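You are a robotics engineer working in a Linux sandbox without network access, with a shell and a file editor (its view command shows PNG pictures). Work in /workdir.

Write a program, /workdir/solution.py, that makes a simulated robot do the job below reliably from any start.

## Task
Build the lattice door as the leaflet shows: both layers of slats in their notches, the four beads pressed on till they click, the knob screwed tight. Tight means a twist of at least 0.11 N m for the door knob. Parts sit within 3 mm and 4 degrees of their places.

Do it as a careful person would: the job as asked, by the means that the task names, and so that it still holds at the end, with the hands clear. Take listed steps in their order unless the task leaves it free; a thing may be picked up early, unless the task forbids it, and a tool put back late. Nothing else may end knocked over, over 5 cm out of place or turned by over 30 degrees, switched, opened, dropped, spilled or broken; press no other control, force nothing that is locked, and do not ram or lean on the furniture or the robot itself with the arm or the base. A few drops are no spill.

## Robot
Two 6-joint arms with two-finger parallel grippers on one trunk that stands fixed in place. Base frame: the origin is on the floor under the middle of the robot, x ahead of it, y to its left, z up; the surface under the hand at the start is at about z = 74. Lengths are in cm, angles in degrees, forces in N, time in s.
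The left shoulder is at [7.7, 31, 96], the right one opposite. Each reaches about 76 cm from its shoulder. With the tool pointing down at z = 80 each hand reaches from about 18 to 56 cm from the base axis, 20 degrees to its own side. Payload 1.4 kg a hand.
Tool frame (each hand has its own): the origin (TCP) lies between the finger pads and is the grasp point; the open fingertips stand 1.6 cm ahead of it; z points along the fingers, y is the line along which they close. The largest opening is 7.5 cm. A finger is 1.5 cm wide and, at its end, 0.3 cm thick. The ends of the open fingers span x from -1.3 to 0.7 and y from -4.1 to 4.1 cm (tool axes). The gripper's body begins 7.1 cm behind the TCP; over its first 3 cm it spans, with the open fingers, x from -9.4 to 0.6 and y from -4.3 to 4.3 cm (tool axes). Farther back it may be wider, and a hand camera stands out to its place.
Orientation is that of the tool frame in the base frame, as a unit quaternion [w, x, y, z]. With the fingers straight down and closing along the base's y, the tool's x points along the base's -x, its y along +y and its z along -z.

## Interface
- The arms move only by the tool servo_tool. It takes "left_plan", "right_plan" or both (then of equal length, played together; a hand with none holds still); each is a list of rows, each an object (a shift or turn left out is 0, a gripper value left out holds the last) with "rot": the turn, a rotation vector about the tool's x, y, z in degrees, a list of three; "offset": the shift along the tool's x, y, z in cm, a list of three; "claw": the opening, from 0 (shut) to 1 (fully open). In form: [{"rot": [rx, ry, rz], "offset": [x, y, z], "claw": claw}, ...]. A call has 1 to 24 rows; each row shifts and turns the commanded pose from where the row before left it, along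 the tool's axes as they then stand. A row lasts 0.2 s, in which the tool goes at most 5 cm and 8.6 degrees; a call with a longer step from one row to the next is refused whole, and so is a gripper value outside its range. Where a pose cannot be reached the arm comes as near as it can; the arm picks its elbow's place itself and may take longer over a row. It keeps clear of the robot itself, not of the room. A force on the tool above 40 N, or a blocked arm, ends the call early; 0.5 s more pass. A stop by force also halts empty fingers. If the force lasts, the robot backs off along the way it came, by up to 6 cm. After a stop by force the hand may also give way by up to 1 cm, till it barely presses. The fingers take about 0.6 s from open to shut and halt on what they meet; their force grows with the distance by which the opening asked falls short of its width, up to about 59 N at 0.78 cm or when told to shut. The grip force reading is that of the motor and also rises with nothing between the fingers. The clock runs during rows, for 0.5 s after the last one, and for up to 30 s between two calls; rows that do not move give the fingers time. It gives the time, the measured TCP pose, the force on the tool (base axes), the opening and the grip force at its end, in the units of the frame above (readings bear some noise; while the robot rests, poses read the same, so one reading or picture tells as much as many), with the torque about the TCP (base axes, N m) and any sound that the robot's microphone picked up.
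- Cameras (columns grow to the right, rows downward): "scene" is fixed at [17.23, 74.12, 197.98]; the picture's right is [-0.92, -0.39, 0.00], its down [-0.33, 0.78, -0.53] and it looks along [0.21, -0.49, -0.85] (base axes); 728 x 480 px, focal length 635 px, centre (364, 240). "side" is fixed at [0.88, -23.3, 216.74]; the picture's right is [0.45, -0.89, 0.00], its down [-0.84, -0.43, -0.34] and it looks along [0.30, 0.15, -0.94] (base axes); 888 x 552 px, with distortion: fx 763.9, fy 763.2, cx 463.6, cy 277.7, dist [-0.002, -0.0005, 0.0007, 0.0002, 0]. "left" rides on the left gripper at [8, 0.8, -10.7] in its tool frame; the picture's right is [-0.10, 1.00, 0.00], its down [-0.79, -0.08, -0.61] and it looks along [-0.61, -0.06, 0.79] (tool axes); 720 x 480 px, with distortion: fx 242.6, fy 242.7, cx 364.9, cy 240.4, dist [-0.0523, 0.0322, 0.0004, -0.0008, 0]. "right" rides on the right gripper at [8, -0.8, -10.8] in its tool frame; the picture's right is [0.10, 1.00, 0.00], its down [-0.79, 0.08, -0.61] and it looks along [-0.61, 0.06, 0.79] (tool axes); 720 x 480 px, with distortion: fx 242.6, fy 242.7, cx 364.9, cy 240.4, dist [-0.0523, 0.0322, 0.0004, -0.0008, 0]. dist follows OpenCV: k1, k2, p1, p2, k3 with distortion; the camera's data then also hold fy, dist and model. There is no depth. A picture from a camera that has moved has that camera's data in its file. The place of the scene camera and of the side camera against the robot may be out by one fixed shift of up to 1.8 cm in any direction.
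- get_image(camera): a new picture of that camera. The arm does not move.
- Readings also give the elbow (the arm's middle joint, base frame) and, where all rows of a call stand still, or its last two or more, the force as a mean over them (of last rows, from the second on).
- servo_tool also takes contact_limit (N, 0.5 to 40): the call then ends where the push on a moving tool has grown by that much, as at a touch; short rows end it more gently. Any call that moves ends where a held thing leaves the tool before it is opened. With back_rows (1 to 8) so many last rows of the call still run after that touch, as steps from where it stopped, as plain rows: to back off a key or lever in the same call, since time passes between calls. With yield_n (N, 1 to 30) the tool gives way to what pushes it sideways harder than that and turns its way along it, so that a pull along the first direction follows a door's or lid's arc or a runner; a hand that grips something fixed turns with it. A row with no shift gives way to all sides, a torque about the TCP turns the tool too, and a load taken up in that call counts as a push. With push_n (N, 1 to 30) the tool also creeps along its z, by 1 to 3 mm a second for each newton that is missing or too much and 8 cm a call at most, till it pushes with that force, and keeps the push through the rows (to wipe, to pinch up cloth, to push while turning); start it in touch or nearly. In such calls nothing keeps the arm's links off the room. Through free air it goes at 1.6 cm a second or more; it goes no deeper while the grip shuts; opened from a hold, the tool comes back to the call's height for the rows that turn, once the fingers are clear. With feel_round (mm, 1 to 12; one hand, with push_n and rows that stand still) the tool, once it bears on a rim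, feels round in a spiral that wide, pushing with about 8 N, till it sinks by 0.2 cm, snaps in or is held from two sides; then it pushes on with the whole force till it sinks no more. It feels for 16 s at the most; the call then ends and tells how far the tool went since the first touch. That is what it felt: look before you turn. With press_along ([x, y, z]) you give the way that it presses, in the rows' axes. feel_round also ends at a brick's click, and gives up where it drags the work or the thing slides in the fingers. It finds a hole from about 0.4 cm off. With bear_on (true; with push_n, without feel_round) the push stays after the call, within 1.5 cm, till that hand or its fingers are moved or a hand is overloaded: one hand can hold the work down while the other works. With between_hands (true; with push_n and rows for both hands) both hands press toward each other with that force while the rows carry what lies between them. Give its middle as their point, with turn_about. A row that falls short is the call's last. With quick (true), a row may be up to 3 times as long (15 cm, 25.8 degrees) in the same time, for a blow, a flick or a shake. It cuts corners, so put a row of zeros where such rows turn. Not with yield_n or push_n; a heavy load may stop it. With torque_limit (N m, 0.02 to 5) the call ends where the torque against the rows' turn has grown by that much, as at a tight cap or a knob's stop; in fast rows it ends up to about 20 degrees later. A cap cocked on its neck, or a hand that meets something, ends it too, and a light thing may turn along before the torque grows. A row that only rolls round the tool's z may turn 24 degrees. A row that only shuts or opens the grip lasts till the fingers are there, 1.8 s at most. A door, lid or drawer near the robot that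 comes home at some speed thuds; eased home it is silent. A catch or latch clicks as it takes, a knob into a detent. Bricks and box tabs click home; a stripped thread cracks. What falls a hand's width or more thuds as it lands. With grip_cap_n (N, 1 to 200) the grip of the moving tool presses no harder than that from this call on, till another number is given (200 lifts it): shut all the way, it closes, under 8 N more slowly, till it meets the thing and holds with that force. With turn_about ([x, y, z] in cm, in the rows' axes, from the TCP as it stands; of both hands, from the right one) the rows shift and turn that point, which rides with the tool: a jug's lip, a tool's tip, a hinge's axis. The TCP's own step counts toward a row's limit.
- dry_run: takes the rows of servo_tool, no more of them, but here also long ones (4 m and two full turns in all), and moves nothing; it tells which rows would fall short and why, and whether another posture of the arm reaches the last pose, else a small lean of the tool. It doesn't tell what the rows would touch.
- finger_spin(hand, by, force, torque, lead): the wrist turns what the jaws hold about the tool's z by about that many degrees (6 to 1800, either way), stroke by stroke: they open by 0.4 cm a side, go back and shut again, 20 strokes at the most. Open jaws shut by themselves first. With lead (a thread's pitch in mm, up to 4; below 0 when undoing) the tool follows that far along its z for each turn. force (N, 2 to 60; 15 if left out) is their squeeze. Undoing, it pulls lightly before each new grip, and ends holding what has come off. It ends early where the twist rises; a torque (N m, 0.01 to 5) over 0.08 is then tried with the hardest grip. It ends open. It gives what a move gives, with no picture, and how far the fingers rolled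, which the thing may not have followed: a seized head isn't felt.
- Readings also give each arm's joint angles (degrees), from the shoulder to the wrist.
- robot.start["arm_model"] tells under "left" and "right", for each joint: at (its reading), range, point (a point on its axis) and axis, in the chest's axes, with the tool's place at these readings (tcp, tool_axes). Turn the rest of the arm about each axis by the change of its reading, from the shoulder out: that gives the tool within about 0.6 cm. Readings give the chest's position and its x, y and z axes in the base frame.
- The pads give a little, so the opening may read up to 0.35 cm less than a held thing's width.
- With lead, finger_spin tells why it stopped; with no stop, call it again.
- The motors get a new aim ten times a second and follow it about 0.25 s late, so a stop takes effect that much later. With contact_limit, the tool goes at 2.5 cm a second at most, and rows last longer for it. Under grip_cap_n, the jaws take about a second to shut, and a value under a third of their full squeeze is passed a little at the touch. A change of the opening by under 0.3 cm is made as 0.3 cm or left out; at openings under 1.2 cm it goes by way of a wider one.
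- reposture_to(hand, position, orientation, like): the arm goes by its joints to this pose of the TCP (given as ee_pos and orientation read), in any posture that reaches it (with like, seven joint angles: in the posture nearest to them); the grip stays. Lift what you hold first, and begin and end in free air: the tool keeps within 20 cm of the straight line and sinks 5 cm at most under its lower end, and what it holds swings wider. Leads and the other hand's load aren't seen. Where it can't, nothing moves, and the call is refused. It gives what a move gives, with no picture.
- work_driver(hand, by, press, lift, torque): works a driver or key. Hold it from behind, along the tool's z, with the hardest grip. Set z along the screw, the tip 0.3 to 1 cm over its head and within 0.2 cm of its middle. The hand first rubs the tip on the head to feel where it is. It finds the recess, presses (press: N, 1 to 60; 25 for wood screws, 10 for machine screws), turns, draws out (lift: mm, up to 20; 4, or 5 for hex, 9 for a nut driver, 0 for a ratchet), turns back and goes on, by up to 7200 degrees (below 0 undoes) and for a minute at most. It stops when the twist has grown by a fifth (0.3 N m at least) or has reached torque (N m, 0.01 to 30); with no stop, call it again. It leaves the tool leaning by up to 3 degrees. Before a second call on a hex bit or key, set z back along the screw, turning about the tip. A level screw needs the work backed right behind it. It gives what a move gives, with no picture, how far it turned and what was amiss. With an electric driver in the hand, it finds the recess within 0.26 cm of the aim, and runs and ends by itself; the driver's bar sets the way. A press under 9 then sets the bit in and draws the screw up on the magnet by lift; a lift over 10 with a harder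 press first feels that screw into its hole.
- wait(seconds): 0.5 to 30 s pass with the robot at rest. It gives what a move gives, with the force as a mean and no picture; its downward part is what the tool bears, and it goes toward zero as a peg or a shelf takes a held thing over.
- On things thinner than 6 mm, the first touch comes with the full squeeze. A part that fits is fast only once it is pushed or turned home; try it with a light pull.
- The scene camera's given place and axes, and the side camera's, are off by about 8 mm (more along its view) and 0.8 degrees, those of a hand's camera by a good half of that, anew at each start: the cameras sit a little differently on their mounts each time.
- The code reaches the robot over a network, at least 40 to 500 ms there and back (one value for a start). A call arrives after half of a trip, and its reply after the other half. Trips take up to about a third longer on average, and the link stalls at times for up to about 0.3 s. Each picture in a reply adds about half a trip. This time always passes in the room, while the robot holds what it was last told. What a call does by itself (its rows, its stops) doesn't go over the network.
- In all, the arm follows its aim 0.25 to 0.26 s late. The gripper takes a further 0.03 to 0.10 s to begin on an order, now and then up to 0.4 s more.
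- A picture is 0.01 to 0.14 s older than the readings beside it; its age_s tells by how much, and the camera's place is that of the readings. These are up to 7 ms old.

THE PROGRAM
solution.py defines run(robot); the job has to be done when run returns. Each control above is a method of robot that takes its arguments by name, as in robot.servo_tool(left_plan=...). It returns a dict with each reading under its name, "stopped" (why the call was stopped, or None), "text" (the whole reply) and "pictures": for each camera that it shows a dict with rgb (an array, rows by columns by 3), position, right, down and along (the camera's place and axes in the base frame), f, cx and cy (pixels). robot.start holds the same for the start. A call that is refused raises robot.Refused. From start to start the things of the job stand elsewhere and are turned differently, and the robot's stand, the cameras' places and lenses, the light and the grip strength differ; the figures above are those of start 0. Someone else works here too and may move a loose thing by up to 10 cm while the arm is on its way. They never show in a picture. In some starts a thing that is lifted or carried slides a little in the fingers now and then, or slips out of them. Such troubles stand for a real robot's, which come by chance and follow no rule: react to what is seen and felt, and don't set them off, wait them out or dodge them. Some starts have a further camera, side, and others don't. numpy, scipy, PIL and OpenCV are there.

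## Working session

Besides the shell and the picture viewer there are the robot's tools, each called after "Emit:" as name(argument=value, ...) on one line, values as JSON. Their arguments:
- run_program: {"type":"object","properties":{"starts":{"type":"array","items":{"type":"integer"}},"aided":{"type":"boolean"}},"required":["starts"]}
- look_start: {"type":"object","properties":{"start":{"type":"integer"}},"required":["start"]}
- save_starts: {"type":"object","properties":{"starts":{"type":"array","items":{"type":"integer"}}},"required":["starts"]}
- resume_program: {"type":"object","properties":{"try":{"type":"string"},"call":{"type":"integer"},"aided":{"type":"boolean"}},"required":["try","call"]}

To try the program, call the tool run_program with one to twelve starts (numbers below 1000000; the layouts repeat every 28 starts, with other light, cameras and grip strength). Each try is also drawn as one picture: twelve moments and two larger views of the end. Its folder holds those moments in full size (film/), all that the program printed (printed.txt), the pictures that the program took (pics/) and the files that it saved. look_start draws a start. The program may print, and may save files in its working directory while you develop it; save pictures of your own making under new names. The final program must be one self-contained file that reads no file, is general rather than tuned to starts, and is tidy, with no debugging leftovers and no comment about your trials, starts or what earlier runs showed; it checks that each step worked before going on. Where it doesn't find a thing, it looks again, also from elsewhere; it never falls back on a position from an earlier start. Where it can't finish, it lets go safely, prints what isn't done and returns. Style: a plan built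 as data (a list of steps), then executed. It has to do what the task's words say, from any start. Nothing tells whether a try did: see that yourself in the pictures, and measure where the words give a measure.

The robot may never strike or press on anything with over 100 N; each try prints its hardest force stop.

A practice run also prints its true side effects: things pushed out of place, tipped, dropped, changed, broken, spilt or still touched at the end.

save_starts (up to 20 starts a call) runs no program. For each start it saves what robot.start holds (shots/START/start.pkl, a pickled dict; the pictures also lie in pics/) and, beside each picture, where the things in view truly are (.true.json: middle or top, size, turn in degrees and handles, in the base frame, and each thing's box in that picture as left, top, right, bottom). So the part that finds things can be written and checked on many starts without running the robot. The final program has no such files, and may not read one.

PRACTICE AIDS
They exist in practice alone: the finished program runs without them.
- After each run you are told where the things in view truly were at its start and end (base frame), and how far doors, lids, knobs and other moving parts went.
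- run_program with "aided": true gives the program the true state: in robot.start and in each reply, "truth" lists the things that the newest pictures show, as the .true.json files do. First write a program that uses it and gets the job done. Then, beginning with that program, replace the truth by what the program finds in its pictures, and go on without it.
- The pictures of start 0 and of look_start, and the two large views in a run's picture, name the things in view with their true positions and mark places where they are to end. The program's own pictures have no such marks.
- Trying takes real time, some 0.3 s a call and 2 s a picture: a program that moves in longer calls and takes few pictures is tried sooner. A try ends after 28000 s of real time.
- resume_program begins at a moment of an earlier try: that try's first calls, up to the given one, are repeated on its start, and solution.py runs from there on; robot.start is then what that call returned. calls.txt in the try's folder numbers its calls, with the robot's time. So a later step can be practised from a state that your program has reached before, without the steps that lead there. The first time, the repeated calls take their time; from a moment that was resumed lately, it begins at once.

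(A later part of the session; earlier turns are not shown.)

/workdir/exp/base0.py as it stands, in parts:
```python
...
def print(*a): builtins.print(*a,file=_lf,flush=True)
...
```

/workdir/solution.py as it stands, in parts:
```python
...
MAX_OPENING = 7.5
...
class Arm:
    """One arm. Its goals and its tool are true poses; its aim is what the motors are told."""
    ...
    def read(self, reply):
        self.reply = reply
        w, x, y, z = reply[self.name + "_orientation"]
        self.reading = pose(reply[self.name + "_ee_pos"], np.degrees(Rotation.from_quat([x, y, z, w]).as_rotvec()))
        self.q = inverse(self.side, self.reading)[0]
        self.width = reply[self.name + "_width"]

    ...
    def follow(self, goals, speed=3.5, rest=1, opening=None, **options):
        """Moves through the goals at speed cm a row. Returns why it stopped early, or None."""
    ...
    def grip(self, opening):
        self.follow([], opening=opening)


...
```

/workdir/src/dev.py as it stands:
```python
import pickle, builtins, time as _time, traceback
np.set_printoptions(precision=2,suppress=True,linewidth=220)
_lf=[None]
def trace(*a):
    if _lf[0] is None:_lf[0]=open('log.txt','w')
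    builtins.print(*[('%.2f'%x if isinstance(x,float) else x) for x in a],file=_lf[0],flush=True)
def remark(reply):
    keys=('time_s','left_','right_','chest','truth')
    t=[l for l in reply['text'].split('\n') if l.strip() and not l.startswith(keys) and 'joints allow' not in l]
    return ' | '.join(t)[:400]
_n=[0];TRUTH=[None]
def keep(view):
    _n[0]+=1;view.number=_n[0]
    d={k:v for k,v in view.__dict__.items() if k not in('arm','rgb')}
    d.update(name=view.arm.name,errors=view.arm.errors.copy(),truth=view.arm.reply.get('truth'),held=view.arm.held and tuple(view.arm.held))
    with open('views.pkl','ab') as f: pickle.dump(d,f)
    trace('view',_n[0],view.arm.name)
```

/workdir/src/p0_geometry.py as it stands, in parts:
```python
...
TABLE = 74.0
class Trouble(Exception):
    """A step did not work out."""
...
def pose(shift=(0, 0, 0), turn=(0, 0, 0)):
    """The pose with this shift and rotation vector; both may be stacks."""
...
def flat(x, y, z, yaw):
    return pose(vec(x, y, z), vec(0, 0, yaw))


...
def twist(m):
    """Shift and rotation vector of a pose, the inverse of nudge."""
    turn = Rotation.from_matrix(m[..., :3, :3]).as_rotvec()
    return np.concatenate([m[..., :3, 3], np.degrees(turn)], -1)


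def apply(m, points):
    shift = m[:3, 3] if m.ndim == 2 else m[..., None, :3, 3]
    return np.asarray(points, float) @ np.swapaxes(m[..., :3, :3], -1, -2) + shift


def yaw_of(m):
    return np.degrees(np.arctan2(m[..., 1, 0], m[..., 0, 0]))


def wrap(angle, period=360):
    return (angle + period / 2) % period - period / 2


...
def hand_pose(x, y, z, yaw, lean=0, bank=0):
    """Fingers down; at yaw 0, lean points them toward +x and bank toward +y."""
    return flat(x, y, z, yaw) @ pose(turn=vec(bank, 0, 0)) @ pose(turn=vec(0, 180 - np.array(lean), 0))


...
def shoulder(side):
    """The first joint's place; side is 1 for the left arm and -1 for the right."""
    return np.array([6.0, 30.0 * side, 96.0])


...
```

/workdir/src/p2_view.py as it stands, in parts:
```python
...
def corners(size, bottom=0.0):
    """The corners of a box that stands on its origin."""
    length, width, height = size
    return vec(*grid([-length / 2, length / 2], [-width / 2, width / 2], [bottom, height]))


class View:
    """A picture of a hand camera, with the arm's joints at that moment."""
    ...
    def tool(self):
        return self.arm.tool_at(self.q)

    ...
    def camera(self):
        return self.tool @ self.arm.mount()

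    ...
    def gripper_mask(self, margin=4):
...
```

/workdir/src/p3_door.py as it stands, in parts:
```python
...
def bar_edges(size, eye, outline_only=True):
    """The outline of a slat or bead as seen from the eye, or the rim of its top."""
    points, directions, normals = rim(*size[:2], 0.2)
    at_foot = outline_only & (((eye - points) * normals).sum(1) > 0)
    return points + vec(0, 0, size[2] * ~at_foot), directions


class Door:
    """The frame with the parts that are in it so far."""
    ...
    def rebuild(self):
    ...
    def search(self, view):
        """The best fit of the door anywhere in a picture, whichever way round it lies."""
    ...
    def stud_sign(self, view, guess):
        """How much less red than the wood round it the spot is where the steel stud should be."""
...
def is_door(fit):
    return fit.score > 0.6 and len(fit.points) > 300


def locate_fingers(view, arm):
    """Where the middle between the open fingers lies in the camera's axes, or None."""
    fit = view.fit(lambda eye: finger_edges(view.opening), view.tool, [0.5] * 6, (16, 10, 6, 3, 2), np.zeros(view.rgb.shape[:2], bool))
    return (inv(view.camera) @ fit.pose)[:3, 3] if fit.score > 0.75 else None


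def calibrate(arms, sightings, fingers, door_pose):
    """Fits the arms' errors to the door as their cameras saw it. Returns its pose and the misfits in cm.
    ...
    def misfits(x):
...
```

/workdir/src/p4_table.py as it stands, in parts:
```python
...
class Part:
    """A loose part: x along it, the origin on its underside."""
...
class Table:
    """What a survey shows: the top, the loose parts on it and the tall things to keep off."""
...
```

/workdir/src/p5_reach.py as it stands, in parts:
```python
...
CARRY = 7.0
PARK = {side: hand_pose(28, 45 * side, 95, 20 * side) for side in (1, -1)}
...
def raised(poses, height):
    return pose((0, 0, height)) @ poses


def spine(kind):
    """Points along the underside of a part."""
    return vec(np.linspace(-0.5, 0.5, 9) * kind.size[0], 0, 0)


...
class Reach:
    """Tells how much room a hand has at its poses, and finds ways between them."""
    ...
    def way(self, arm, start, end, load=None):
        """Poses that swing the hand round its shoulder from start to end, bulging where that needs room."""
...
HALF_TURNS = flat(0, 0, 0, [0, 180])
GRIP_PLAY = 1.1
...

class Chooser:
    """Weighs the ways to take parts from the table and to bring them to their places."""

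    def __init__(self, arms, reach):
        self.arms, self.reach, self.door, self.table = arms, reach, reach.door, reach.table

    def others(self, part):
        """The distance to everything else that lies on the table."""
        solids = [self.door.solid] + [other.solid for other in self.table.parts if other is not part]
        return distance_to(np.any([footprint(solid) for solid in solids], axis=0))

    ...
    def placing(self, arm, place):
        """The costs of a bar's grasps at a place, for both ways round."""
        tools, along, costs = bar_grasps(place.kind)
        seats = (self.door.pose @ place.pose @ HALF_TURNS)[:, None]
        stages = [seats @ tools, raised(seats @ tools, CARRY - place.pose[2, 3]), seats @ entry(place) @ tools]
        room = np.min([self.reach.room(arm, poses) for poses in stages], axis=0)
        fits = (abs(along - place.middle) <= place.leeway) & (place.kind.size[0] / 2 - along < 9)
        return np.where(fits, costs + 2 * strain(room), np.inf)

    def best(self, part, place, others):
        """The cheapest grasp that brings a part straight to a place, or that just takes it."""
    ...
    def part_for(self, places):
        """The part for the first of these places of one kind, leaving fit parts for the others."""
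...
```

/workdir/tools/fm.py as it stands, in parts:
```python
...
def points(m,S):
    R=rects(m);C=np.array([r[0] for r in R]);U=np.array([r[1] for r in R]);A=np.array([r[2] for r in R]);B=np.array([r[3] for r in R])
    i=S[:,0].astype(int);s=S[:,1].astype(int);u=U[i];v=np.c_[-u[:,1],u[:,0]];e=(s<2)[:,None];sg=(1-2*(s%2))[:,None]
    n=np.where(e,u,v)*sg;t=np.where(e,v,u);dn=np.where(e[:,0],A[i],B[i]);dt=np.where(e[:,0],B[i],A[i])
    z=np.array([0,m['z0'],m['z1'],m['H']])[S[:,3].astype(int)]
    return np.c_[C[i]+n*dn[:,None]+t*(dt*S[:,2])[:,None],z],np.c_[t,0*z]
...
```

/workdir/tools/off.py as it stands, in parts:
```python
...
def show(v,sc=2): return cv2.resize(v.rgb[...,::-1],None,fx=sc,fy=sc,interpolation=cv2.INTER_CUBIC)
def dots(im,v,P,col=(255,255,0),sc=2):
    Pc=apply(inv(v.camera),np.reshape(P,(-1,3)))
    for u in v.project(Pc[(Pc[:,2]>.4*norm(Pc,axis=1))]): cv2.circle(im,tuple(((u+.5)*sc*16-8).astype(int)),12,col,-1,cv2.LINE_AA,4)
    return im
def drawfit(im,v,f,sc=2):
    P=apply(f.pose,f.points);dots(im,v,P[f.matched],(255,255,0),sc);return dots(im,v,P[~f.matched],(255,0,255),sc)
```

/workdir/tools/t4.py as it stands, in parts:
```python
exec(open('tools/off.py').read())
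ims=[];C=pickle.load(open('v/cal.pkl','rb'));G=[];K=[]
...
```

```bash
cd /workdir; sed -i 's/abs(along - place.middle) <= place.leeway/abs(along) <= place.leeway/' src/p5_reach.py
python3 - <<'E'
s=open('src/p5_reach.py').read()
s=s.replace('''class Chooser:''','''def tilted(place, back=0.0, aside=0.0, up=0.0, rise=0.0):
    """A bar in its seat's axes: the near end drawn back, aside and up, the far end higher still by rise."""
    length = place.kind.size[0]
    return pose((length / 2 - back, aside, up), (0, np.degrees(rise / length), 0)) @ pose((-length / 2, 0, 0))


def entry(place):
    """The most tilted pose on a bar's way into its seat."""
    return tilted(place, back=1, rise=1.8 if place.kind in SLATS else 0.6)


class Chooser:''')
open('src/p5_reach.py','w').write(s)
E
cat > src/p6_job.py <<'E'
# ---------------------------------------------------------------- the job

# Where the left hand looks from in a survey: x, y, z, yaw, lean. The right hand mirrors it.
SURVEY = [(28, 45, 95, 20, 0), (42, 50, 102, 20, 30), (42, 24, 102, -8, 30),
          (28, 22, 95, -15, 0), (28, 4, 95, -25, 0), (38, 4, 101, -20, 22)]
# Close looks at the door for the calibration: distance short of its middle, z, yaw, lean, bank.
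CLOSE_LOOKS = [(4, 86, 0, 20, 0), (10, 86, 60, 0, 0), (8, 88, 0, 10, 20), (10, 86, -60, 0, 0), (8, 88, 0, 10, -20), (10, 84, 0, 0, 0)]

# What a hand holds: the part's kind and its pose in tool axes.
Load = namedtuple("Load", "kind pose")


class Job:
    def __init__(self, robot):
        self.robot = robot
        self.arms = [Arm(robot, name) for name in ("left", "right")]
        self.door, self.table = Door(), None

    @property
    def reach(self):
        return Reach(self.door, self.table)

    @property
    def chooser(self):
        return Chooser(self.arms, self.reach)

    # ------------------------------------------------------------ moving and looking

    def move(self, arm, goals, **options):
        reason = arm.follow(goals, **options)
        if reason:
            raise Trouble(reason)

    def swing(self, arm, goal, **options):
        load = arm.held and apply(arm.held.pose, spine(arm.held.kind))
        self.move(arm, self.reach.way(arm, arm.goal, goal, load), speed=4.5, **options)

    def travel(self, arm, goal, **options):
        """Takes a hand through free air to the goal, with the other one out of its way."""
        for other in self.arms:
            if other is not arm and norm(twist(inv(other.goal) @ PARK[other.side])[:3]) > 4:
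                self.swing(other, PARK[other.side])
        self.swing(arm, goal, **options)

    def look_from(self, arm, goal, **options):
        self.travel(arm, goal, **options)
        return View(arm)

    def look_round(self, arm):
        return [self.look_from(arm, hand_pose(x, y * arm.side, z, yaw * arm.side, lean), opening=MAX_OPENING)
                for x, y, z, yaw, lean in SURVEY]

    def facing(self, arm, target, short, z, yaw, lean, bank):
        """A pose on the line from the shoulder to the target, short of it and within easy reach."""
        x, y, _ = target - shoulder(arm.side)
        azimuth, radius = np.degrees(np.arctan2(y, x)), min(np.hypot(x, y) - short, 52 if lean > 15 else 46)
        return flat(*shoulder(arm.side)[:2], 0, azimuth) @ hand_pose(radius, 0, z, yaw, lean, bank)

    def get_bearings(self):
        """Finds the door, calibrates both arms on it and surveys the table."""
        sightings, fingers, wide, close = [], [], [], []

        def sight(view, fit):
            if is_door(fit):
                sightings.append((view.arm, view.q, inv(view.camera) @ fit.pose))
                self.door.pose, misfits = calibrate(self.arms, sightings, fingers, self.door.pose)
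                trace("sight", fit.score, len(fit.points), "misfit", misfits.mean(), misfits.max())

        for arm in self.arms:
            views = self.look_round(arm)
            fingers += [(arm, tip) for tip in (locate_fingers(view, arm) for view in views) if tip is not None]
            view, fit = self.search_door(views)
            sight(view, fit)
            for look in CLOSE_LOOKS:
                close.append(self.look_from(arm, self.facing(arm, self.door.pose[:3, 3], *look)))
                sight(close[-1], self.door.fit(close[-1], self.door.pose))
            for other in views[2:]:
                if other is not view:
                    sight(other, self.door.fit(other, self.door.pose))
            wide += views
        self.door.pose = max(self.door.pose @ HALF_TURNS, key=lambda way: sum(self.door.stud_sign(view, way) for view in close))
        self.table = Table(wide, self.door)
        trace("door", self.door.pose[:2, 3], yaw_of(self.door.pose), [arm.errors for arm in self.arms])

    def search_door(self, views):
        """Finds the door in a survey. Returns the picture that shows it best, and the fit."""
        view, fit = max(((view, self.door.search(view)) for view in views[-3:]), key=lambda pair: pair[1].matched.sum())
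        fits = [self.door.fit(view, fit.pose @ flat(0, 0, 0, turn)) for turn in (0, 90, 180, 270)]
        if self.door.pose is None:
            fit = max(fits, key=lambda fit: fit.score)
        else:
            fit = min(fits, key=lambda fit: abs(yaw_of(inv(self.door.pose) @ fit.pose)))
        if not is_door(fit):
            raise Trouble("the door frame is not to be seen")
        self.door.pose = level(fit.pose)
        return view, fit

    def survey(self):
        """Looks over the whole table again."""
        views = [self.look_round(arm) for arm in self.arms]
        self.search_door(views[0][-2:] + views[1][-1:])
        self.table = Table(sum(views, []), self.door)

    def see_door(self, view):
        """The door's pose as this arm meets it here."""
        held = view.arm.held
        covered = [apply(view.tool @ held.pose, corners(held.kind.size))] if held else []
        fit = self.door.fit(view, self.door.pose, covered)
        trace("door fit", fit.score, len(fit.points), twist(inv(self.door.pose) @ fit.pose))
        if not is_door(fit):
            raise Trouble("the door frame is not where it was")
        self.door.pose = level(fit.pose)
        return fit.pose

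    # ------------------------------------------------------------ taking a bar

    def take(self, grasp):
        arm, kind = grasp.arm, grasp.part.kind
        opening = kind.size[1] + GRIP_PLAY
        view = self.look_from(arm, raised(grasp.origin @ grasp.tool, CARRY), opening=opening)
        fit = view.fit(partial(bar_edges, kind.size), grasp.origin, (1, 1, 0.15, 0.3, 0.3, 3), (16, 10, 6, 4, 3),
                       view.gripper_mask(), by_colour=True)
        trace("bar fit", fit.score, end_score(fit, kind), len(fit.points), twist(inv(grasp.origin) @ fit.pose))
        if fit.score < 0.6:
            raise Trouble(f"the {kind.name} is not where it was")
        origin = level(fit.pose)
        goal = origin @ grasp.tool
        self.move(arm, [raised(goal, 1.5)], speed=2.5, rest=0)
        self.move(arm, [goal], speed=0.8)
        held = inv(arm.tool) @ origin
        arm.grip(0)
        if abs(arm.width + 0.15 - kind.size[1]) > 0.3:
            raise Trouble(f"the fingers missed the {kind.name}")
        self.table.parts.remove(grasp.part)
        # The pads square the bar up between them.
        lean = np.degrees(np.arctan2(-held[2, 0], held[0, 0]))
        arm.held = Load(kind, pose(held[:3, 3] * [1, 0, 1], (0, lean, 0)) @ pose(turn=(180, 0, 0)))
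        self.move(arm, [raised(goal, CARRY)], speed=2.5)
        self.see_load(View(arm), by_colour=True)

    def see_load(self, view, by_colour=False):
        """Measures how the bar lies in the fingers."""
        arm = view.arm
        kind, held = arm.held
        fit = view.fit(partial(bar_edges, kind.size), view.tool @ held, (0.4, 0.05, 0.2, 0.5, 2, 0.4),
                       (14, 8, 5, 3, 2) if by_colour else (4, 3, 2), view.gripper_mask(), by_colour, pivot=inv(held)[:3, 3])
        trace("load fit", fit.score, end_score(fit, kind), len(fit.points), twist(inv(view.tool @ held) @ fit.pose))
        arm.held = Load(kind, inv(view.tool) @ fit.pose)

    # ------------------------------------------------------------ slats

    def lay_slat(self, arm, place, turn):
        """Slides the slat's near end into its notch, then lets the far end drop into the other."""
        depth, middle = FRAME_TOP - place.pose[2, 3], place.kind == LONG_SLAT
        back, outward = (3.3, 0) if middle else (0.95, turn[1, 1])

        def goal(door, **how):
            return door @ place.pose @ turn @ tilted(place, **how) @ inv(arm.held.pose)

        ready = dict(back=back, aside=-0.3 * outward, rise=1.6)
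        self.travel(arm, goal(self.door.pose, up=CARRY - place.pose[2, 3], **ready))
        self.move(arm, [goal(self.door.pose, up=depth + 1.0, **ready)], speed=2)
        view = View(arm)
        self.see_load(view)
        door = self.see_door(view)
        self.move(arm, [goal(door, up=depth + 0.4, **ready), goal(door, up=depth - 0.85, **ready)], speed=0.5)
        trace("near end", twist(inv(door @ place.pose @ turn @ pose((place.kind.size[0] / 2, 0, 0))) @ arm.tool @ arm.held.pose @ pose((place.kind.size[0] / 2, 0, 0))))
        self.move(arm, [goal(door, back=back, aside=0.3 * outward, up=depth - 0.85, rise=1.6),
                        goal(door, back=-0.5, aside=0.3 * outward, up=depth - 0.85, rise=1.6)], speed=0.5)
        trace("near end", twist(inv(door @ place.pose @ turn @ pose((place.kind.size[0] / 2, 0, 0))) @ arm.tool @ arm.held.pose @ pose((place.kind.size[0] / 2, 0, 0))))
        View(arm)
        rest = goal(door, back=-0.4, up=-0.1, rise=depth - 0.3)
        self.move(arm, [rest], speed=0.4)
        trace("near end", twist(inv(door @ place.pose @ turn @ pose((place.kind.size[0] / 2, 0, 0))) @ arm.tool @ arm.held.pose @ pose((place.kind.size[0] / 2, 0, 0))))
        View(arm)
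        arm.held = None
        arm.grip(place.kind.size[1] + 0.35)
        View(arm)
        self.move(arm, [rest @ pose((0, side, 0)) for side in (0.45, -0.45, 0)], speed=0.25)
        arm.grip(place.kind.size[1] + GRIP_PLAY)
        self.move(arm, [raised(rest, CARRY)], speed=2)
        View(arm)

    def fill(self, place):
        later = [other for other in PLACES if other.kind == place.kind and not any(other is done for done in self.door.filled)]
        chooser = self.chooser
        part = chooser.part_for(later)
        grasp = chooser.best(part, place, chooser.others(part))
        trace("=====", place.name, place.pose[:2, 3], "grasp", grasp.cost, grasp.arm.name, grasp.origin[:2, 3], twist(grasp.tool @ pose(turn=(180, 0, 0))))
        if not np.isfinite(grasp.cost):
            raise Trouble("no grasp")
        self.take(grasp)
        (self.lay_slat if place.kind in SLATS else self.press_bead)(grasp.arm, place, grasp.turn)
        truth(self, grasp.arm, place)
        self.door.filled.append(place)
        self.door.rebuild()


def level(m):
    """The pose flat on the table that is nearest to this one."""
    return flat(m[0, 3], m[1, 3], TABLE, yaw_of(m))


def end_score(fit, kind):
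    """The share of a bar's +x end that its fit found."""
    end = fit.points[:, 0] > kind.size[0] / 2 - 0.01
    return fit.matched[end].sum() / 10


PLACES = LOWER_SLATS + UPPER_SLATS + LONG_BEADS + SHORT_BEADS
E
cat >> src/dev.py <<'E'
def truth(job,arm,place):
    arm.follow([]);T=arm.reply.get('truth')
    if not T:return
    f=[t for t in T if t['name']=='door frame']
    if not f:return
    f=f[0];F=flat(*f['centre'][:2],74,f['yaw'])@pose((-.35,0,0))@place.pose
    c=[t for t in T if place.kind.name in t['name']]
    if not c:return
    t=min(c,key=lambda t:norm(t['centre']-F[:3,3]))
    trace('TRUTH',place.name,apply(inv(F),t['centre'])-[0,0,place.kind.size[2]/2],'yaw',float(wrap(t['yaw']-yaw_of(F),90)),'tilt',t['tilt'],'z',t['foot_top_z'],'frame',f['centre'],f['yaw'])
def checkpoint(job,name):
    d=dict(errors=[a.errors for a in job.arms],aims=[a.aim for a in job.arms],door=job.door.pose,filled=len(job.door.filled),
           table={k:v for k,v in job.table.__dict__.items() if k!='parts'},parts=[(tuple(p.kind),p.pose) for p in job.table.parts])
    pickle.dump(d,open(f'cp_{name}.pkl','wb'));trace('CHECKPOINT',name,'t',max(a.reply['time_s'] for a in job.arms))
def restore(job,path):
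    d=pickle.load(open(path,'rb'))
    for a,e,m in zip(job.arms,d['errors'],d['aims']):a.errors=e;a.aim=m
    job.door.pose=d['door'];job.door.filled=PLACES[:d['filled']];job.door.rebuild()
    job.table=Table.__new__(Table);job.table.__dict__.update(d['table']);job.table.parts=[Part(Kind(*k),p) for k,p in d['parts']]
E
cat > exp/e8.py <<'E'


def run(robot):
    job = Job(robot)
    try:
        job.get_bearings()
        for i,place in enumerate(PLACES[:10]):
            checkpoint(job,i)
            job.fill(place)
        checkpoint(job,10)
    except Exception:
        trace(traceback.format_exc());print(traceback.format_exc()[-600:])
E
cat > build.sh <<'E'
#!/bin/sh
cd /workdir; cat src/p0_geometry.py src/dev.py src/p[1-8]*.py $1 > solution.py; python3 -m py_compile solution.py && wc -l solution.py
E
chmod +x build.sh; ./build.sh exp/e8.py
```

```text
1090 solution.py
```

Emit:
run_program(starts=[15], aided=true)

```text
start 15: the program ran to its end; ended at 86 s after 58 calls; force stops 0; side effects: lattice slat00 is still touched; picture: runs/012_start15/film.png
truly, at the start (base frame, cm): door frame middle [34.3, 0.2, 75.8], turned -89.0 degrees; long slat middle [38.8, 17.6, 74.4], turned 1.0 degrees; medium slat middle [41.4, 24.3, 74.4], turned -1.0 degrees; medium slat middle [39.0, 28.5, 74.4], turned 0.0 degrees; short slat middle [22.9, 31.7, 74.4], turned 97.0 degrees; short slat middle [59.2, 32.2, 74.4], turned 173.0 degrees; long slat middle [30.2, -19.1, 74.4], turned -178.0 degrees; medium slat middle [36.4, -23.7, 74.4], turned 4.0 degrees; medium slat middle [34.1, -28.6, 74.4], turned -2.0 degrees; short slat middle [56.7, -50.8, 74.4], turned -27.0 degrees; short slat middle [52.4, -30.1, 74.4], turned 12.0 degrees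; long bead middle [41.1, 39.2, 74.5], turned 177.0 degrees; short bead middle [33.3, 54.2, 74.5], turned 140.0 degrees; long bead middle [36.2, -38.3, 74.5], turned 0.0 degrees; short bead middle [43.4, -43.0, 74.5], turned -88.0 degrees; door knob middle [21.8, 43.4, 75.2], turned 179.0 degrees
truly, at the end (base frame, cm): door frame middle [34.3, 0.2, 75.8], turned -89.0 degrees; long slat middle [38.6, 17.8, 81.1], turned 1.0 degrees; medium slat middle [41.4, 24.3, 74.4], turned -1.0 degrees; medium slat middle [39.0, 28.5, 74.4], turned 0.0 degrees; short slat middle [22.9, 31.7, 74.4], turned 97.0 degrees; short slat middle [59.2, 32.2, 74.4], turned 173.0 degrees; long slat middle [30.2, -19.1, 74.4], turned -178.0 degrees; medium slat middle [36.4, -23.7, 74.4], turned 4.0 degrees; medium slat middle [34.1, -28.6, 74.4], turned -2.0 degrees; short slat middle [56.7, -50.8, 74.4], turned -27.0 degrees; short slat middle [52.4, -30.1, 74.4], turned 12.0 degrees; long bead middle [41.1, 39.2, 74.5], turned 177.0 degrees; short bead middle [33.3, 54.2, 74.5], turned 140.0 degrees; long bead middle [36.2, -38.3, 74.5], turned 0.0 degrees; short bead middle [43.4, -43.0, 74.5], turned -88.0 degrees; door knob middle [21.8, 43.4, 75.2], turned 179.0 degrees
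 File "solution.py", line 1087, in run
    job.fill(place)
    ~~~~~~~~^^^^^^^
  File "solution.py", line 1060, in fill
    self.take(grasp)
    ~~~~~~~~~^^^^^^^
  File "solution.py", line 1007, in take
    self.see_load(View(arm), by_colour=True)
                  ~~~~^^^^^
  File "solution.py", line 289, in __init__
    keep(self)
    ~~~~^^^^^^
  File "solution.py", line 141, in keep
    with open('views.pkl','ab') as f: pickle.dump(d,f)
                                      ~~~~~~~~~~~^^^^^
_pickle.PicklingError: Can't pickle <class '<run_path>.Kind'>: import of module '<run_path>' failed
```

```bash
cd /workdir; f=$(ls -d runs/* | tail -1); grep -v "^found\|^view\|^sight" $f/log.txt | awk '/CHECKPOINT 0/{p=1} p' | cut -c1-170 | head -70; grep TRUTH $f/log.txt
```

```text
CHECKPOINT 0 t 70.90
costs [3.48 1.57]
===== lower long slat [0. 0.] grasp 1.43 left [38.26 17.68] [ 7.3   0.    1.72 -0.    5.   -0.  ]
way 14 0 0 lack 0.00
right t 78 at [ 28.07 -45.09  94.84] lag [ 0.07 -0.09 -0.16] [ 0.11  0.39 -0.15] w 7.50 
way 11 0 0 lack 0.00
left t 81 at [31.13 17.49 82.75] lag [ 0.17 -0.    0.03] [ 0.22 -0.08 -0.  ] w 2.94 
bar fit 0.79 1.00 106 [ 0.04 -0.05  0.92  0.04  0.47 -0.64]
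left t 82 at [31.04 17.63 77.38] lag [0.12 0.01 0.16] [ 0.18 -0.08 -0.29] w 2.94 
left t 84 at [31.04 17.62 75.91] lag [0.12 0.   0.19] [ 0.19 -0.07 -0.18] w 2.94 
left t 84 at [31.03 17.61 75.87] lag [ 0.11 -0.01  0.15] [ 0.3  -0.19 -0.18] w 1.70 
left t 86 at [30.85 17.69 82.64] lag [-0.07  0.08 -0.08] [-0.03  0.39 -0.17] w 1.70 
Traceback (most recent call last):
  File "solution.py", line 1087, in run
    job.fill(place)
    ~~~~~~~~^^^^^^^
  File "solution.py", line 1060, in fill
    self.take(grasp)
    ~~~~~~~~~^^^^^^^
  File "solution.py", line 1007, in take
    self.see_load(View(arm), by_colour=True)
                  ~~~~^^^^^
  File "solution.py", line 289, in __init__
    keep(self)
    ~~~~^^^^^^
  File "solution.py", line 141, in keep
    with open('views.pkl','ab') as f: pickle.dump(d,f)
                                      ~~~~~~~~~~~^^^^^
_pickle.PicklingError: Can't pickle <class '<run_path>.Kind'>: import of module '<run_path>' failed
```

```bash
cd /workdir; sed -i 's/held=view.arm.held and tuple(view.arm.held))/held=view.arm.held and (tuple(view.arm.held[0]),view.arm.held[1]))/' src/dev.py
sed -i 's/(1, 1, 0.15, 0.3, 0.3, 3), (16/(1, 1, 0.01, 0.02, 0.02, 3), (16/; s/(0.4, 0.05, 0.2, 0.5, 2, 0.4),/(0.4, 0.05, 0.02, 0.2, 0.2, 0.4),/' src/p6_job.py; ./build.sh exp/e8.py
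```

```text
1090 solution.py
```

Emit:
run_program(starts=[15], aided=true)

```text
start 15: the program ran to its end; ended at 165 s after 122 calls; force stops 0; side effects: none; picture: runs/013_start15/film.png
truly, at the start (base frame, cm): door frame middle [34.3, 0.2, 75.8], turned -89.0 degrees; long slat middle [38.8, 17.6, 74.4], turned 1.0 degrees; medium slat middle [41.4, 24.3, 74.4], turned -1.0 degrees; medium slat middle [39.0, 28.5, 74.4], turned 0.0 degrees; short slat middle [22.9, 31.7, 74.4], turned 97.0 degrees; short slat middle [59.2, 32.2, 74.4], turned 173.0 degrees; long slat middle [30.2, -19.1, 74.4], turned -178.0 degrees; medium slat middle [36.4, -23.7, 74.4], turned 4.0 degrees; medium slat middle [34.1, -28.6, 74.4], turned -2.0 degrees; short slat middle [56.7, -50.8, 74.4], turned -27.0 degrees; short slat middle [52.4, -30.1, 74.4], turned 12.0 degrees; long bead middle [41.1, 39.2, 74.5], turned 177.0 degrees; short bead middle [33.3, 54.2, 74.5], turned 140.0 degrees; long bead middle [36.2, -38.3, 74.5], turned 0.0 degrees; short bead middle [43.4, -43.0, 74.5], turned -88.0 degrees; door knob middle [21.8, 43.4, 75.2], turned 179.0 degrees
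truly, at the end (base frame, cm): door frame middle [34.3, 0.2, 75.8], turned -89.0 degrees; long slat middle [34.3, 0.5, 75.2], turned -44.0 degrees; medium slat middle [37.1, 3.4, 75.2], turned -44.0 degrees; medium slat middle [39.0, 28.5, 74.4], turned 0.0 degrees; short slat middle [22.9, 31.7, 74.4], turned 97.0 degrees; short slat middle [59.2, 32.2, 74.4], turned 173.0 degrees; long slat middle [30.2, -19.1, 74.4], turned -178.0 degrees; medium slat middle [31.5, -2.2, 75.2], turned 136.0 degrees; medium slat middle [34.1, -28.6, 74.4], turned -2.0 degrees; short slat middle [56.7, -50.8, 74.4], turned -27.0 degrees; short slat middle [52.4, -30.1, 74.4], turned 12.0 degrees; long bead middle [41.1, 39.2, 74.5], turned 177.0 degrees; short bead middle [33.3, 54.2, 74.5], turned 140.0 degrees; long bead middle [36.2, -38.3, 74.5], turned 0.0 degrees; short bead middle [43.4, -43.0, 74.5], turned -88.0 degrees; door knob middle [21.8, 43.4, 75.2], turned 179.0 degrees
Traceback (most recent call last):
  File "solution.py", line 1087, in run
    job.fill(place)
    ~~~~~~~~^^^^^^^
  File "solution.py", line 1060, in fill
    self.take(grasp)
    ~~~~~~~~~^^^^^^^
  File "solution.py", line 993, in take
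    raise Trouble(f"the {kind.name} is not where it was")
<run_path>.Trouble: the short slat is not where it was
```

```bash
cd /workdir; f=$(ls -d runs/* | tail -1); grep -v "^found\|^view\|^sight" $f/log.txt | awk '/CHECKPOINT 0/{p=1} p' | cut -c1-170 | sed -n '8,60p'; grep "TRUTH\|=====" $f/log.txt
```

```text
bar fit 0.62 1.00 112 [-0.   -0.03  0.01  0.   -0.   -0.42]
left t 82 at [31.2  17.44 77.32] lag [ 0.24 -0.13  0.11] [ 0.24 -0.25 -0.28] w 2.94 
left t 84 at [31.17 17.5  75.86] lag [ 0.21 -0.07  0.14] [ 0.24 -0.37 -0.28] w 2.94 
left t 84 at [31.13 17.51 75.78] lag [ 0.17 -0.06  0.06] [ 0.13 -0.14 -0.28] w 1.70 
left t 86 at [30.94 17.6  82.49] lag [-0.02  0.04 -0.24] [-0.2   0.56 -0.16] w 1.70 
load fit 1.00 1.00 38 [-0.08  0.02  0.01  0.01 -0.07 -0.28]
way 6 0 0 lack 0.00
left t 88 at [30.99  3.38 83.09] lag [ 0.1   0.05 -0.14] [-0.39  0.15 -0.24] w 1.70 
left t 89 at [31.09  3.37 79.81] lag [ 0.2   0.04 -0.03] [-0.3   0.1  -0.35] w 1.70 
load fit 0.89 1.00 37 [-0.   -0.   -0.   -0.06  0.28  0.08]
door fit 0.82 614 [ 0.01  0.06  0.09 -0.03  0.06  0.05]
left t 91 at [31.13  3.34 78.19] lag [0.17 0.03 0.07] [-0.35 -0.25 -0.38] w 1.70 
near end [-3.41 -0.09  0.99 -0.28  3.46  0.42]
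left t 93 at [28.62  5.68 77.91] lag [ 0.37 -0.29 -0.2 ] [-0.12 -0.86 -0.35] w 1.70 
near end [-0.   -0.01  0.64 -0.04  4.06  0.37]
left t 95 at [28.64  5.66 77.1 ] lag [ 0.32 -0.24  0.06] [-0.12 -0.8  -0.14] w 1.70 
near end [-0.03 -0.04 -0.14 -0.07  3.8   0.16]
left t 96 at [28.48  5.82 77.11] lag [ 0.16 -0.08  0.07] [-0.01 -0.23 -0.31] w 2.19 
left t 98 at [28.37  5.74 77.04] lag [ 0.04 -0.16  0.  ] [ 0.   -0.23 -0.16] w 2.19 
left t 99 at [28.46  5.83 77.02] lag [ 0.13 -0.07 -0.02] [-0.01 -0.24 -0.26] w 2.90 
left t 101 at [28.22  6.06 83.66] lag [-0.1   0.16 -0.38] [-0.03  0.29 -0.2 ] w 2.90 
left t 102 at [28.23  6.06 83.66] lag [-0.09  0.16 -0.38] [-0.03  0.29 -0.2 ] w 2.90 
TRUTH lower long slat [ 0.04 -0.03 -0.05] yaw 0.00 tilt 0 z [74.8, 75.7] frame [34.3, 0.2, 75.8] -89.00
CHECKPOINT 1 t 101.70
costs [1.45 1.26 0.91 0.84]
===== lower medium slat [-2.83  2.83] grasp 0.76 left [40.8  24.33] [ 3.41  0.    1.72 -0.   10.   -0.  ]
way 8 0 0 lack 0.00
left t 105 at [37.42 24.4  82.6 ] lag [ 0.03  0.07 -0.12] [0.06 0.15 0.01] w 2.90 
bar fit 0.76 1.00 140 [-0.09 -0.09  0.01  0.    0.   -0.99]
left t 106 at [37.64 24.54 77.32] lag [0.16 0.06 0.1 ] [-0.14 -0.41  0.08] w 2.90 
left t 107 at [37.72 24.48 75.88] lag [ 0.23 -0.01  0.17] [-0.14 -0.41  0.08] w 2.90 
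left t 108 at [37.73 24.43 75.84] lag [ 0.24 -0.06  0.13] [-0.14 -0.41  0.08] w 1.70 
left t 109 at [37.44 24.51 82.36] lag [-0.04  0.02 -0.36] [-0.11  0.29  0.07] w 1.70 
load fit 1.00 1.00 54 [ 0.07 -0.04  0.01 -0.   -0.01 -0.03]
way 8 0 0 lack 0.00
left t 112 at [34.83  4.89 83.41] lag [ 0.13  0.11 -0.01] [-0.19  0.06 -0.35] w 1.70 
left t 113 at [34.85  4.82 80.18] lag [0.15 0.04 0.16] [-0.22 -0.03 -0.24] w 1.70 
load fit 0.96 1.00 53 [-0.    0.05 -0.   -0.    0.23 -0.23]
door fit 0.76 711 [-0.01 -0.03  0.09  0.01  0.12 -0.07]
left t 115 at [34.92  4.72 78.34] lag [ 0.21 -0.08  0.05] [-0.14 -0.09 -0.1 ] w 1.70 
near end [-1.16  0.22  0.99 -0.1   4.54  0.12]
left t 117 at [34.42  5.8  78.13] lag [ 0.33 -0.45 -0.15] [ 0.3  -0.64 -0.12] w 1.70 
near end [-0.07 -0.19  0.71  0.34  5.07  0.05]
left t 118 at [34.28  5.68 77.44] lag [ 0.32 -0.27  0.24] [ 0.31 -0.92  0.14] w 1.70 
near end [-0.05 -0.04  0.02  0.31  5.07 -0.21]
left t 119 at [34.17  5.82 77.32] lag [ 0.21 -0.13  0.11] [ 0.32 -0.3   0.09] w 2.19 
left t 122 at [34.01  5.83 77.15] lag [ 0.04 -0.13 -0.06] [-0.11 -0.1   0.11] w 2.19 
left t 122 at [34.01  5.84 77.15] lag [ 0.04 -0.12 -0.06] [-0.11 -0.1   0.11] w 2.90 
left t 124 at [33.95  6.   83.86] lag [-0.02  0.04 -0.35] [-0.07  0.25  0.1 ] w 2.90 
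left t 125 at [33.95  6.   83.86] lag [-0.02  0.04 -0.35] [-0.07  0.25  0.1 ] w 2.90 
TRUTH lower medium slat [ 0.04 -0.   -0.05] yaw 0.00 tilt 0 z [74.8, 75.7] frame [34.3, 0.2, 75.8] -89.00
CHECKPOINT 2 t 125.00
costs [1.56 1.32 1.35]
===== lower long slat [0. 0.] grasp 1.42 left [38.26 17.68] [ 7.3   0.    1.72 -0.    5.   -0.  ]
TRUTH lower long slat [ 0.04 -0.03 -0.05] yaw 0.00 tilt 0 z [74.8, 75.7] frame [34.3, 0.2, 75.8] -89.00
===== lower medium slat [-2.83  2.83] grasp 0.76 left [40.8  24.33] [ 3.41  0.    1.72 -0.   10.   -0.  ]
TRUTH lower medium slat [ 0.04 -0.   -0.05] yaw 0.00 tilt 0 z [74.8, 75.7] frame [34.3, 0.2, 75.8] -89.00
===== lower medium slat [ 2.83 -2.83] grasp 1.20 right [ 35.75 -23.67] [ 3.41  0.    1.72 -0.   10.   -0.  ]
TRUTH lower medium slat [ 0.1  -0.08 -0.05] yaw 0.00 tilt 0 z [74.8, 75.7] frame [34.3, 0.2, 75.8] -89.00
===== lower short slat [-5.66  5.66] grasp 1.97 left [58.61 32.12] [-0.39  0.    1.72 -0.   20.   -0.  ]
```

```bash
cd /workdir; cat > tools/t7.py <<'E'
exec(open('tools/off.py').read())
run=sys.argv[1];nums=list(map(int,sys.argv[2].split(',')))
arms,V=load(run,nums,own=True);ims=[]
for v in V:
    im=v.rgb[...,::-1].copy()
    if v.held:
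        k,h=v.held;P=bar_edges(k[1],inv(v.tool@h)[:3]@v.camera[:,3])[0]
        dots(im,v,apply(v.tool@h,P[::3]),sc=1)
    cv2.putText(im,str(v.number),(5,20),0,.7,(0,255,255),2);ims.append(im)
while len(ims)%2:ims.append(ims[0]*0)
cv2.imwrite('v/a.png',np.vstack([np.hstack(ims[i:i+2]) for i in range(0,len(ims),2)]))
E
grep -c "^view" runs/013_start15/log.txt; python3 tools/t7.py runs/013_start15 25,26,27,28,31,46
```

```text
46
```

View /workdir/v/a.png

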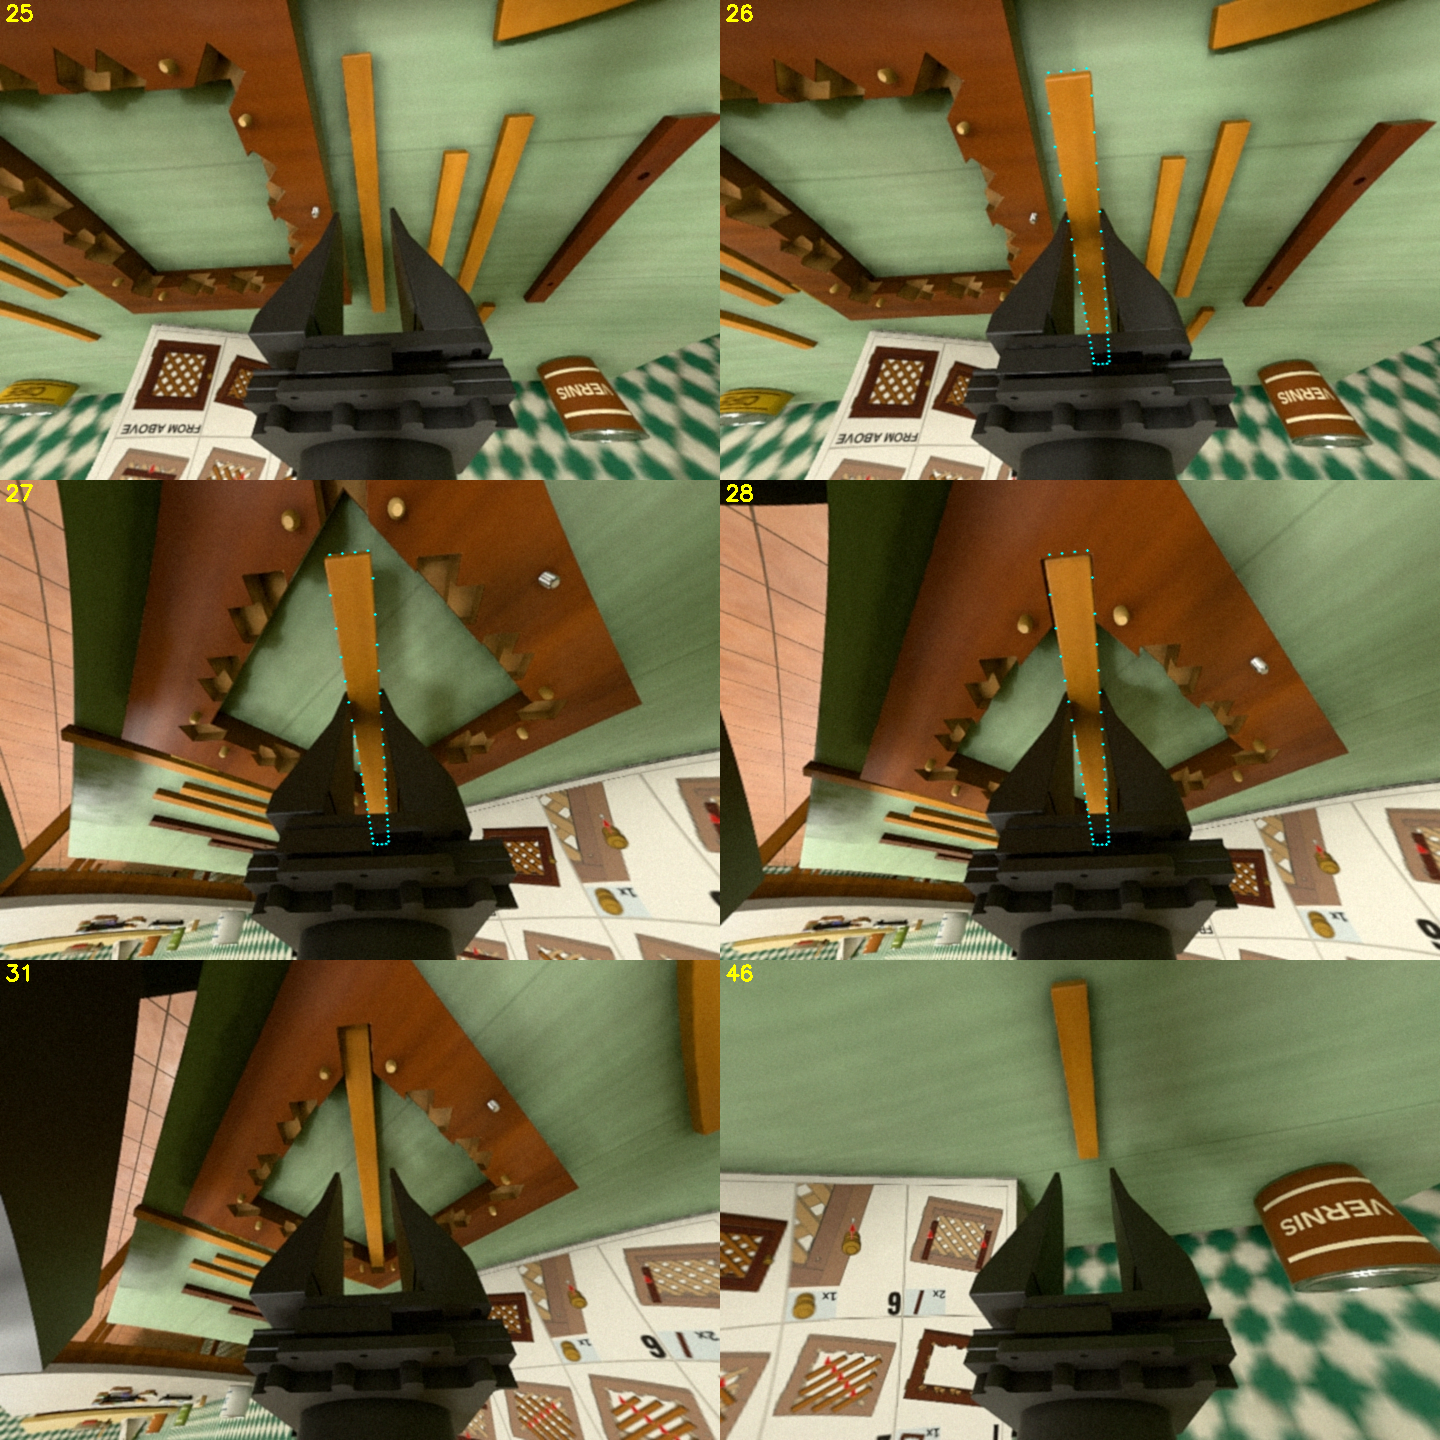

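```bash
cd /workdir; cat > tools/t8.py <<'E'
exec(open('tools/off.py').read())
run='runs/013_start15'
arms,V=load(run,[25,32,39,46,26,33,40],own=True);ims=[]
G={25:(LONG_SLAT,38.26,17.68,181),32:(MEDIUM_SLAT,40.8,24.33,179),39:(MEDIUM_SLAT,35.75,-23.67,184),46:(SHORT_SLAT,58.61,32.12,173)}
for v in V:
    if v.held: k=Kind(*v.held[0]);g=v.tool@v.held[1]
    else: k,x,y,a=G[v.number];g=flat(x,y,74,a)
    E=partial(bar_edges,k.size);m=v.gripper_mask(2)
    f=v.fit(E,g,(1,1,.01,.02,.02,3),(16,10,6,4,3),m,True)
    f1=v.fit(E,f.pose,(1,1,1,.02,.02,3),(4,3,2),m,True)
    f2=v.fit(E,f.pose,(1,1,.01,.02,.02,3),(3,2),m)
    f3=v.fit(E,f.pose,(1,1,1,.02,.02,3),(3,2),m)
    f4=v.fit(E,f.pose,(1,1,1,.02,3,3),(3,2),m)
    print(v.number,len(f.points),*['%.2f'%x.score+str(twist(inv(g)@x.pose)[[0,1,2,4,5]]) for x in(f,f1,f2,f3,f4)])
    if v.number in(25,46,26):
        im=drawfit(show(v,4),v,f2,4);ims.append(im[:1400,1200:1700])
cv2.imwrite('v/a.png',np.hstack(ims))
E
python3 tools/t8.py
```

```text
25 115 0.65[-0.   -0.03  0.01 -0.    0.11] 0.84[ 0.08 -0.02  1.09  0.   -0.1 ] 0.92[-0.08  0.03  0.    0.   -0.12] 1.00[-0.13  0.05 -0.59 -0.   -0.14] 1.00[-0.15  0.04 -0.4   1.96 -0.08]
26 43 1.00[-0.08  0.01  0.01 -0.   -0.22] 1.00[-0.07  0.01  0.11 -0.   -0.23] 0.91[-0.08  0.02  0.   -0.   -0.31] 0.98[-0.09  0.03 -0.1  -0.01 -0.32] 0.98[-0.06  0.11 -0.68 -2.86 -0.69]
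32 140 0.74[-0.09 -0.1   0.01  0.    0.02] 0.90[ 0.05 -0.12  0.92  0.    0.05] 1.00[-0.19 -0.06  0.   -0.    0.01] 1.00[-0.21 -0.06 -0.08  0.01  0.01] 0.99[-0.27 -0.05 -0.3   1.13  0.07]
33 61 1.00[ 0.07 -0.04  0.01 -0.   -0.02] 1.00[ 0.08 -0.05  0.05 -0.    0.01] 0.98[ 0.07 -0.01 -0.    0.   -0.16] 0.97[ 0.04  0.01 -0.14 -0.   -0.18] 1.00[ 0.08  0.05 -0.4  -2.37 -0.54]
39 140 0.94[-0.09  0.14  0.   -0.01 -0.02] 0.90[ 0.03  0.17  0.77 -0.01  0.02] 0.88[-0.17  0.16 -0.01 -0.01 -0.05] 0.99[-0.26  0.15 -0.22 -0.   -0.05] 1.00[-0.33  0.14 -0.45  1.13 -0.09]
40 64 1.00[-0.02  0.07 -0.    0.   -0.2 ] 1.00[-0.02  0.07 -0.02  0.   -0.19] 1.00[-0.01  0.04 -0.01  0.   -0.07] 1.00[-0.03  0.03 -0.07  0.   -0.05] 1.00[-0.04  0.04 -0.02  0.36 -0.1 ]
46 140 0.50[-0.23 -0.24  0.02  0.   -0.3 ] 0.89[ 0.03 -0.25  0.98  0.   -0.36] 0.94[-0.24 -0.17  0.03  0.01 -0.48] 1.00[-0.2  -0.18  0.16  0.01 -0.49] 1.00[-0.23 -0.18  0.09  0.57 -0.45]
```

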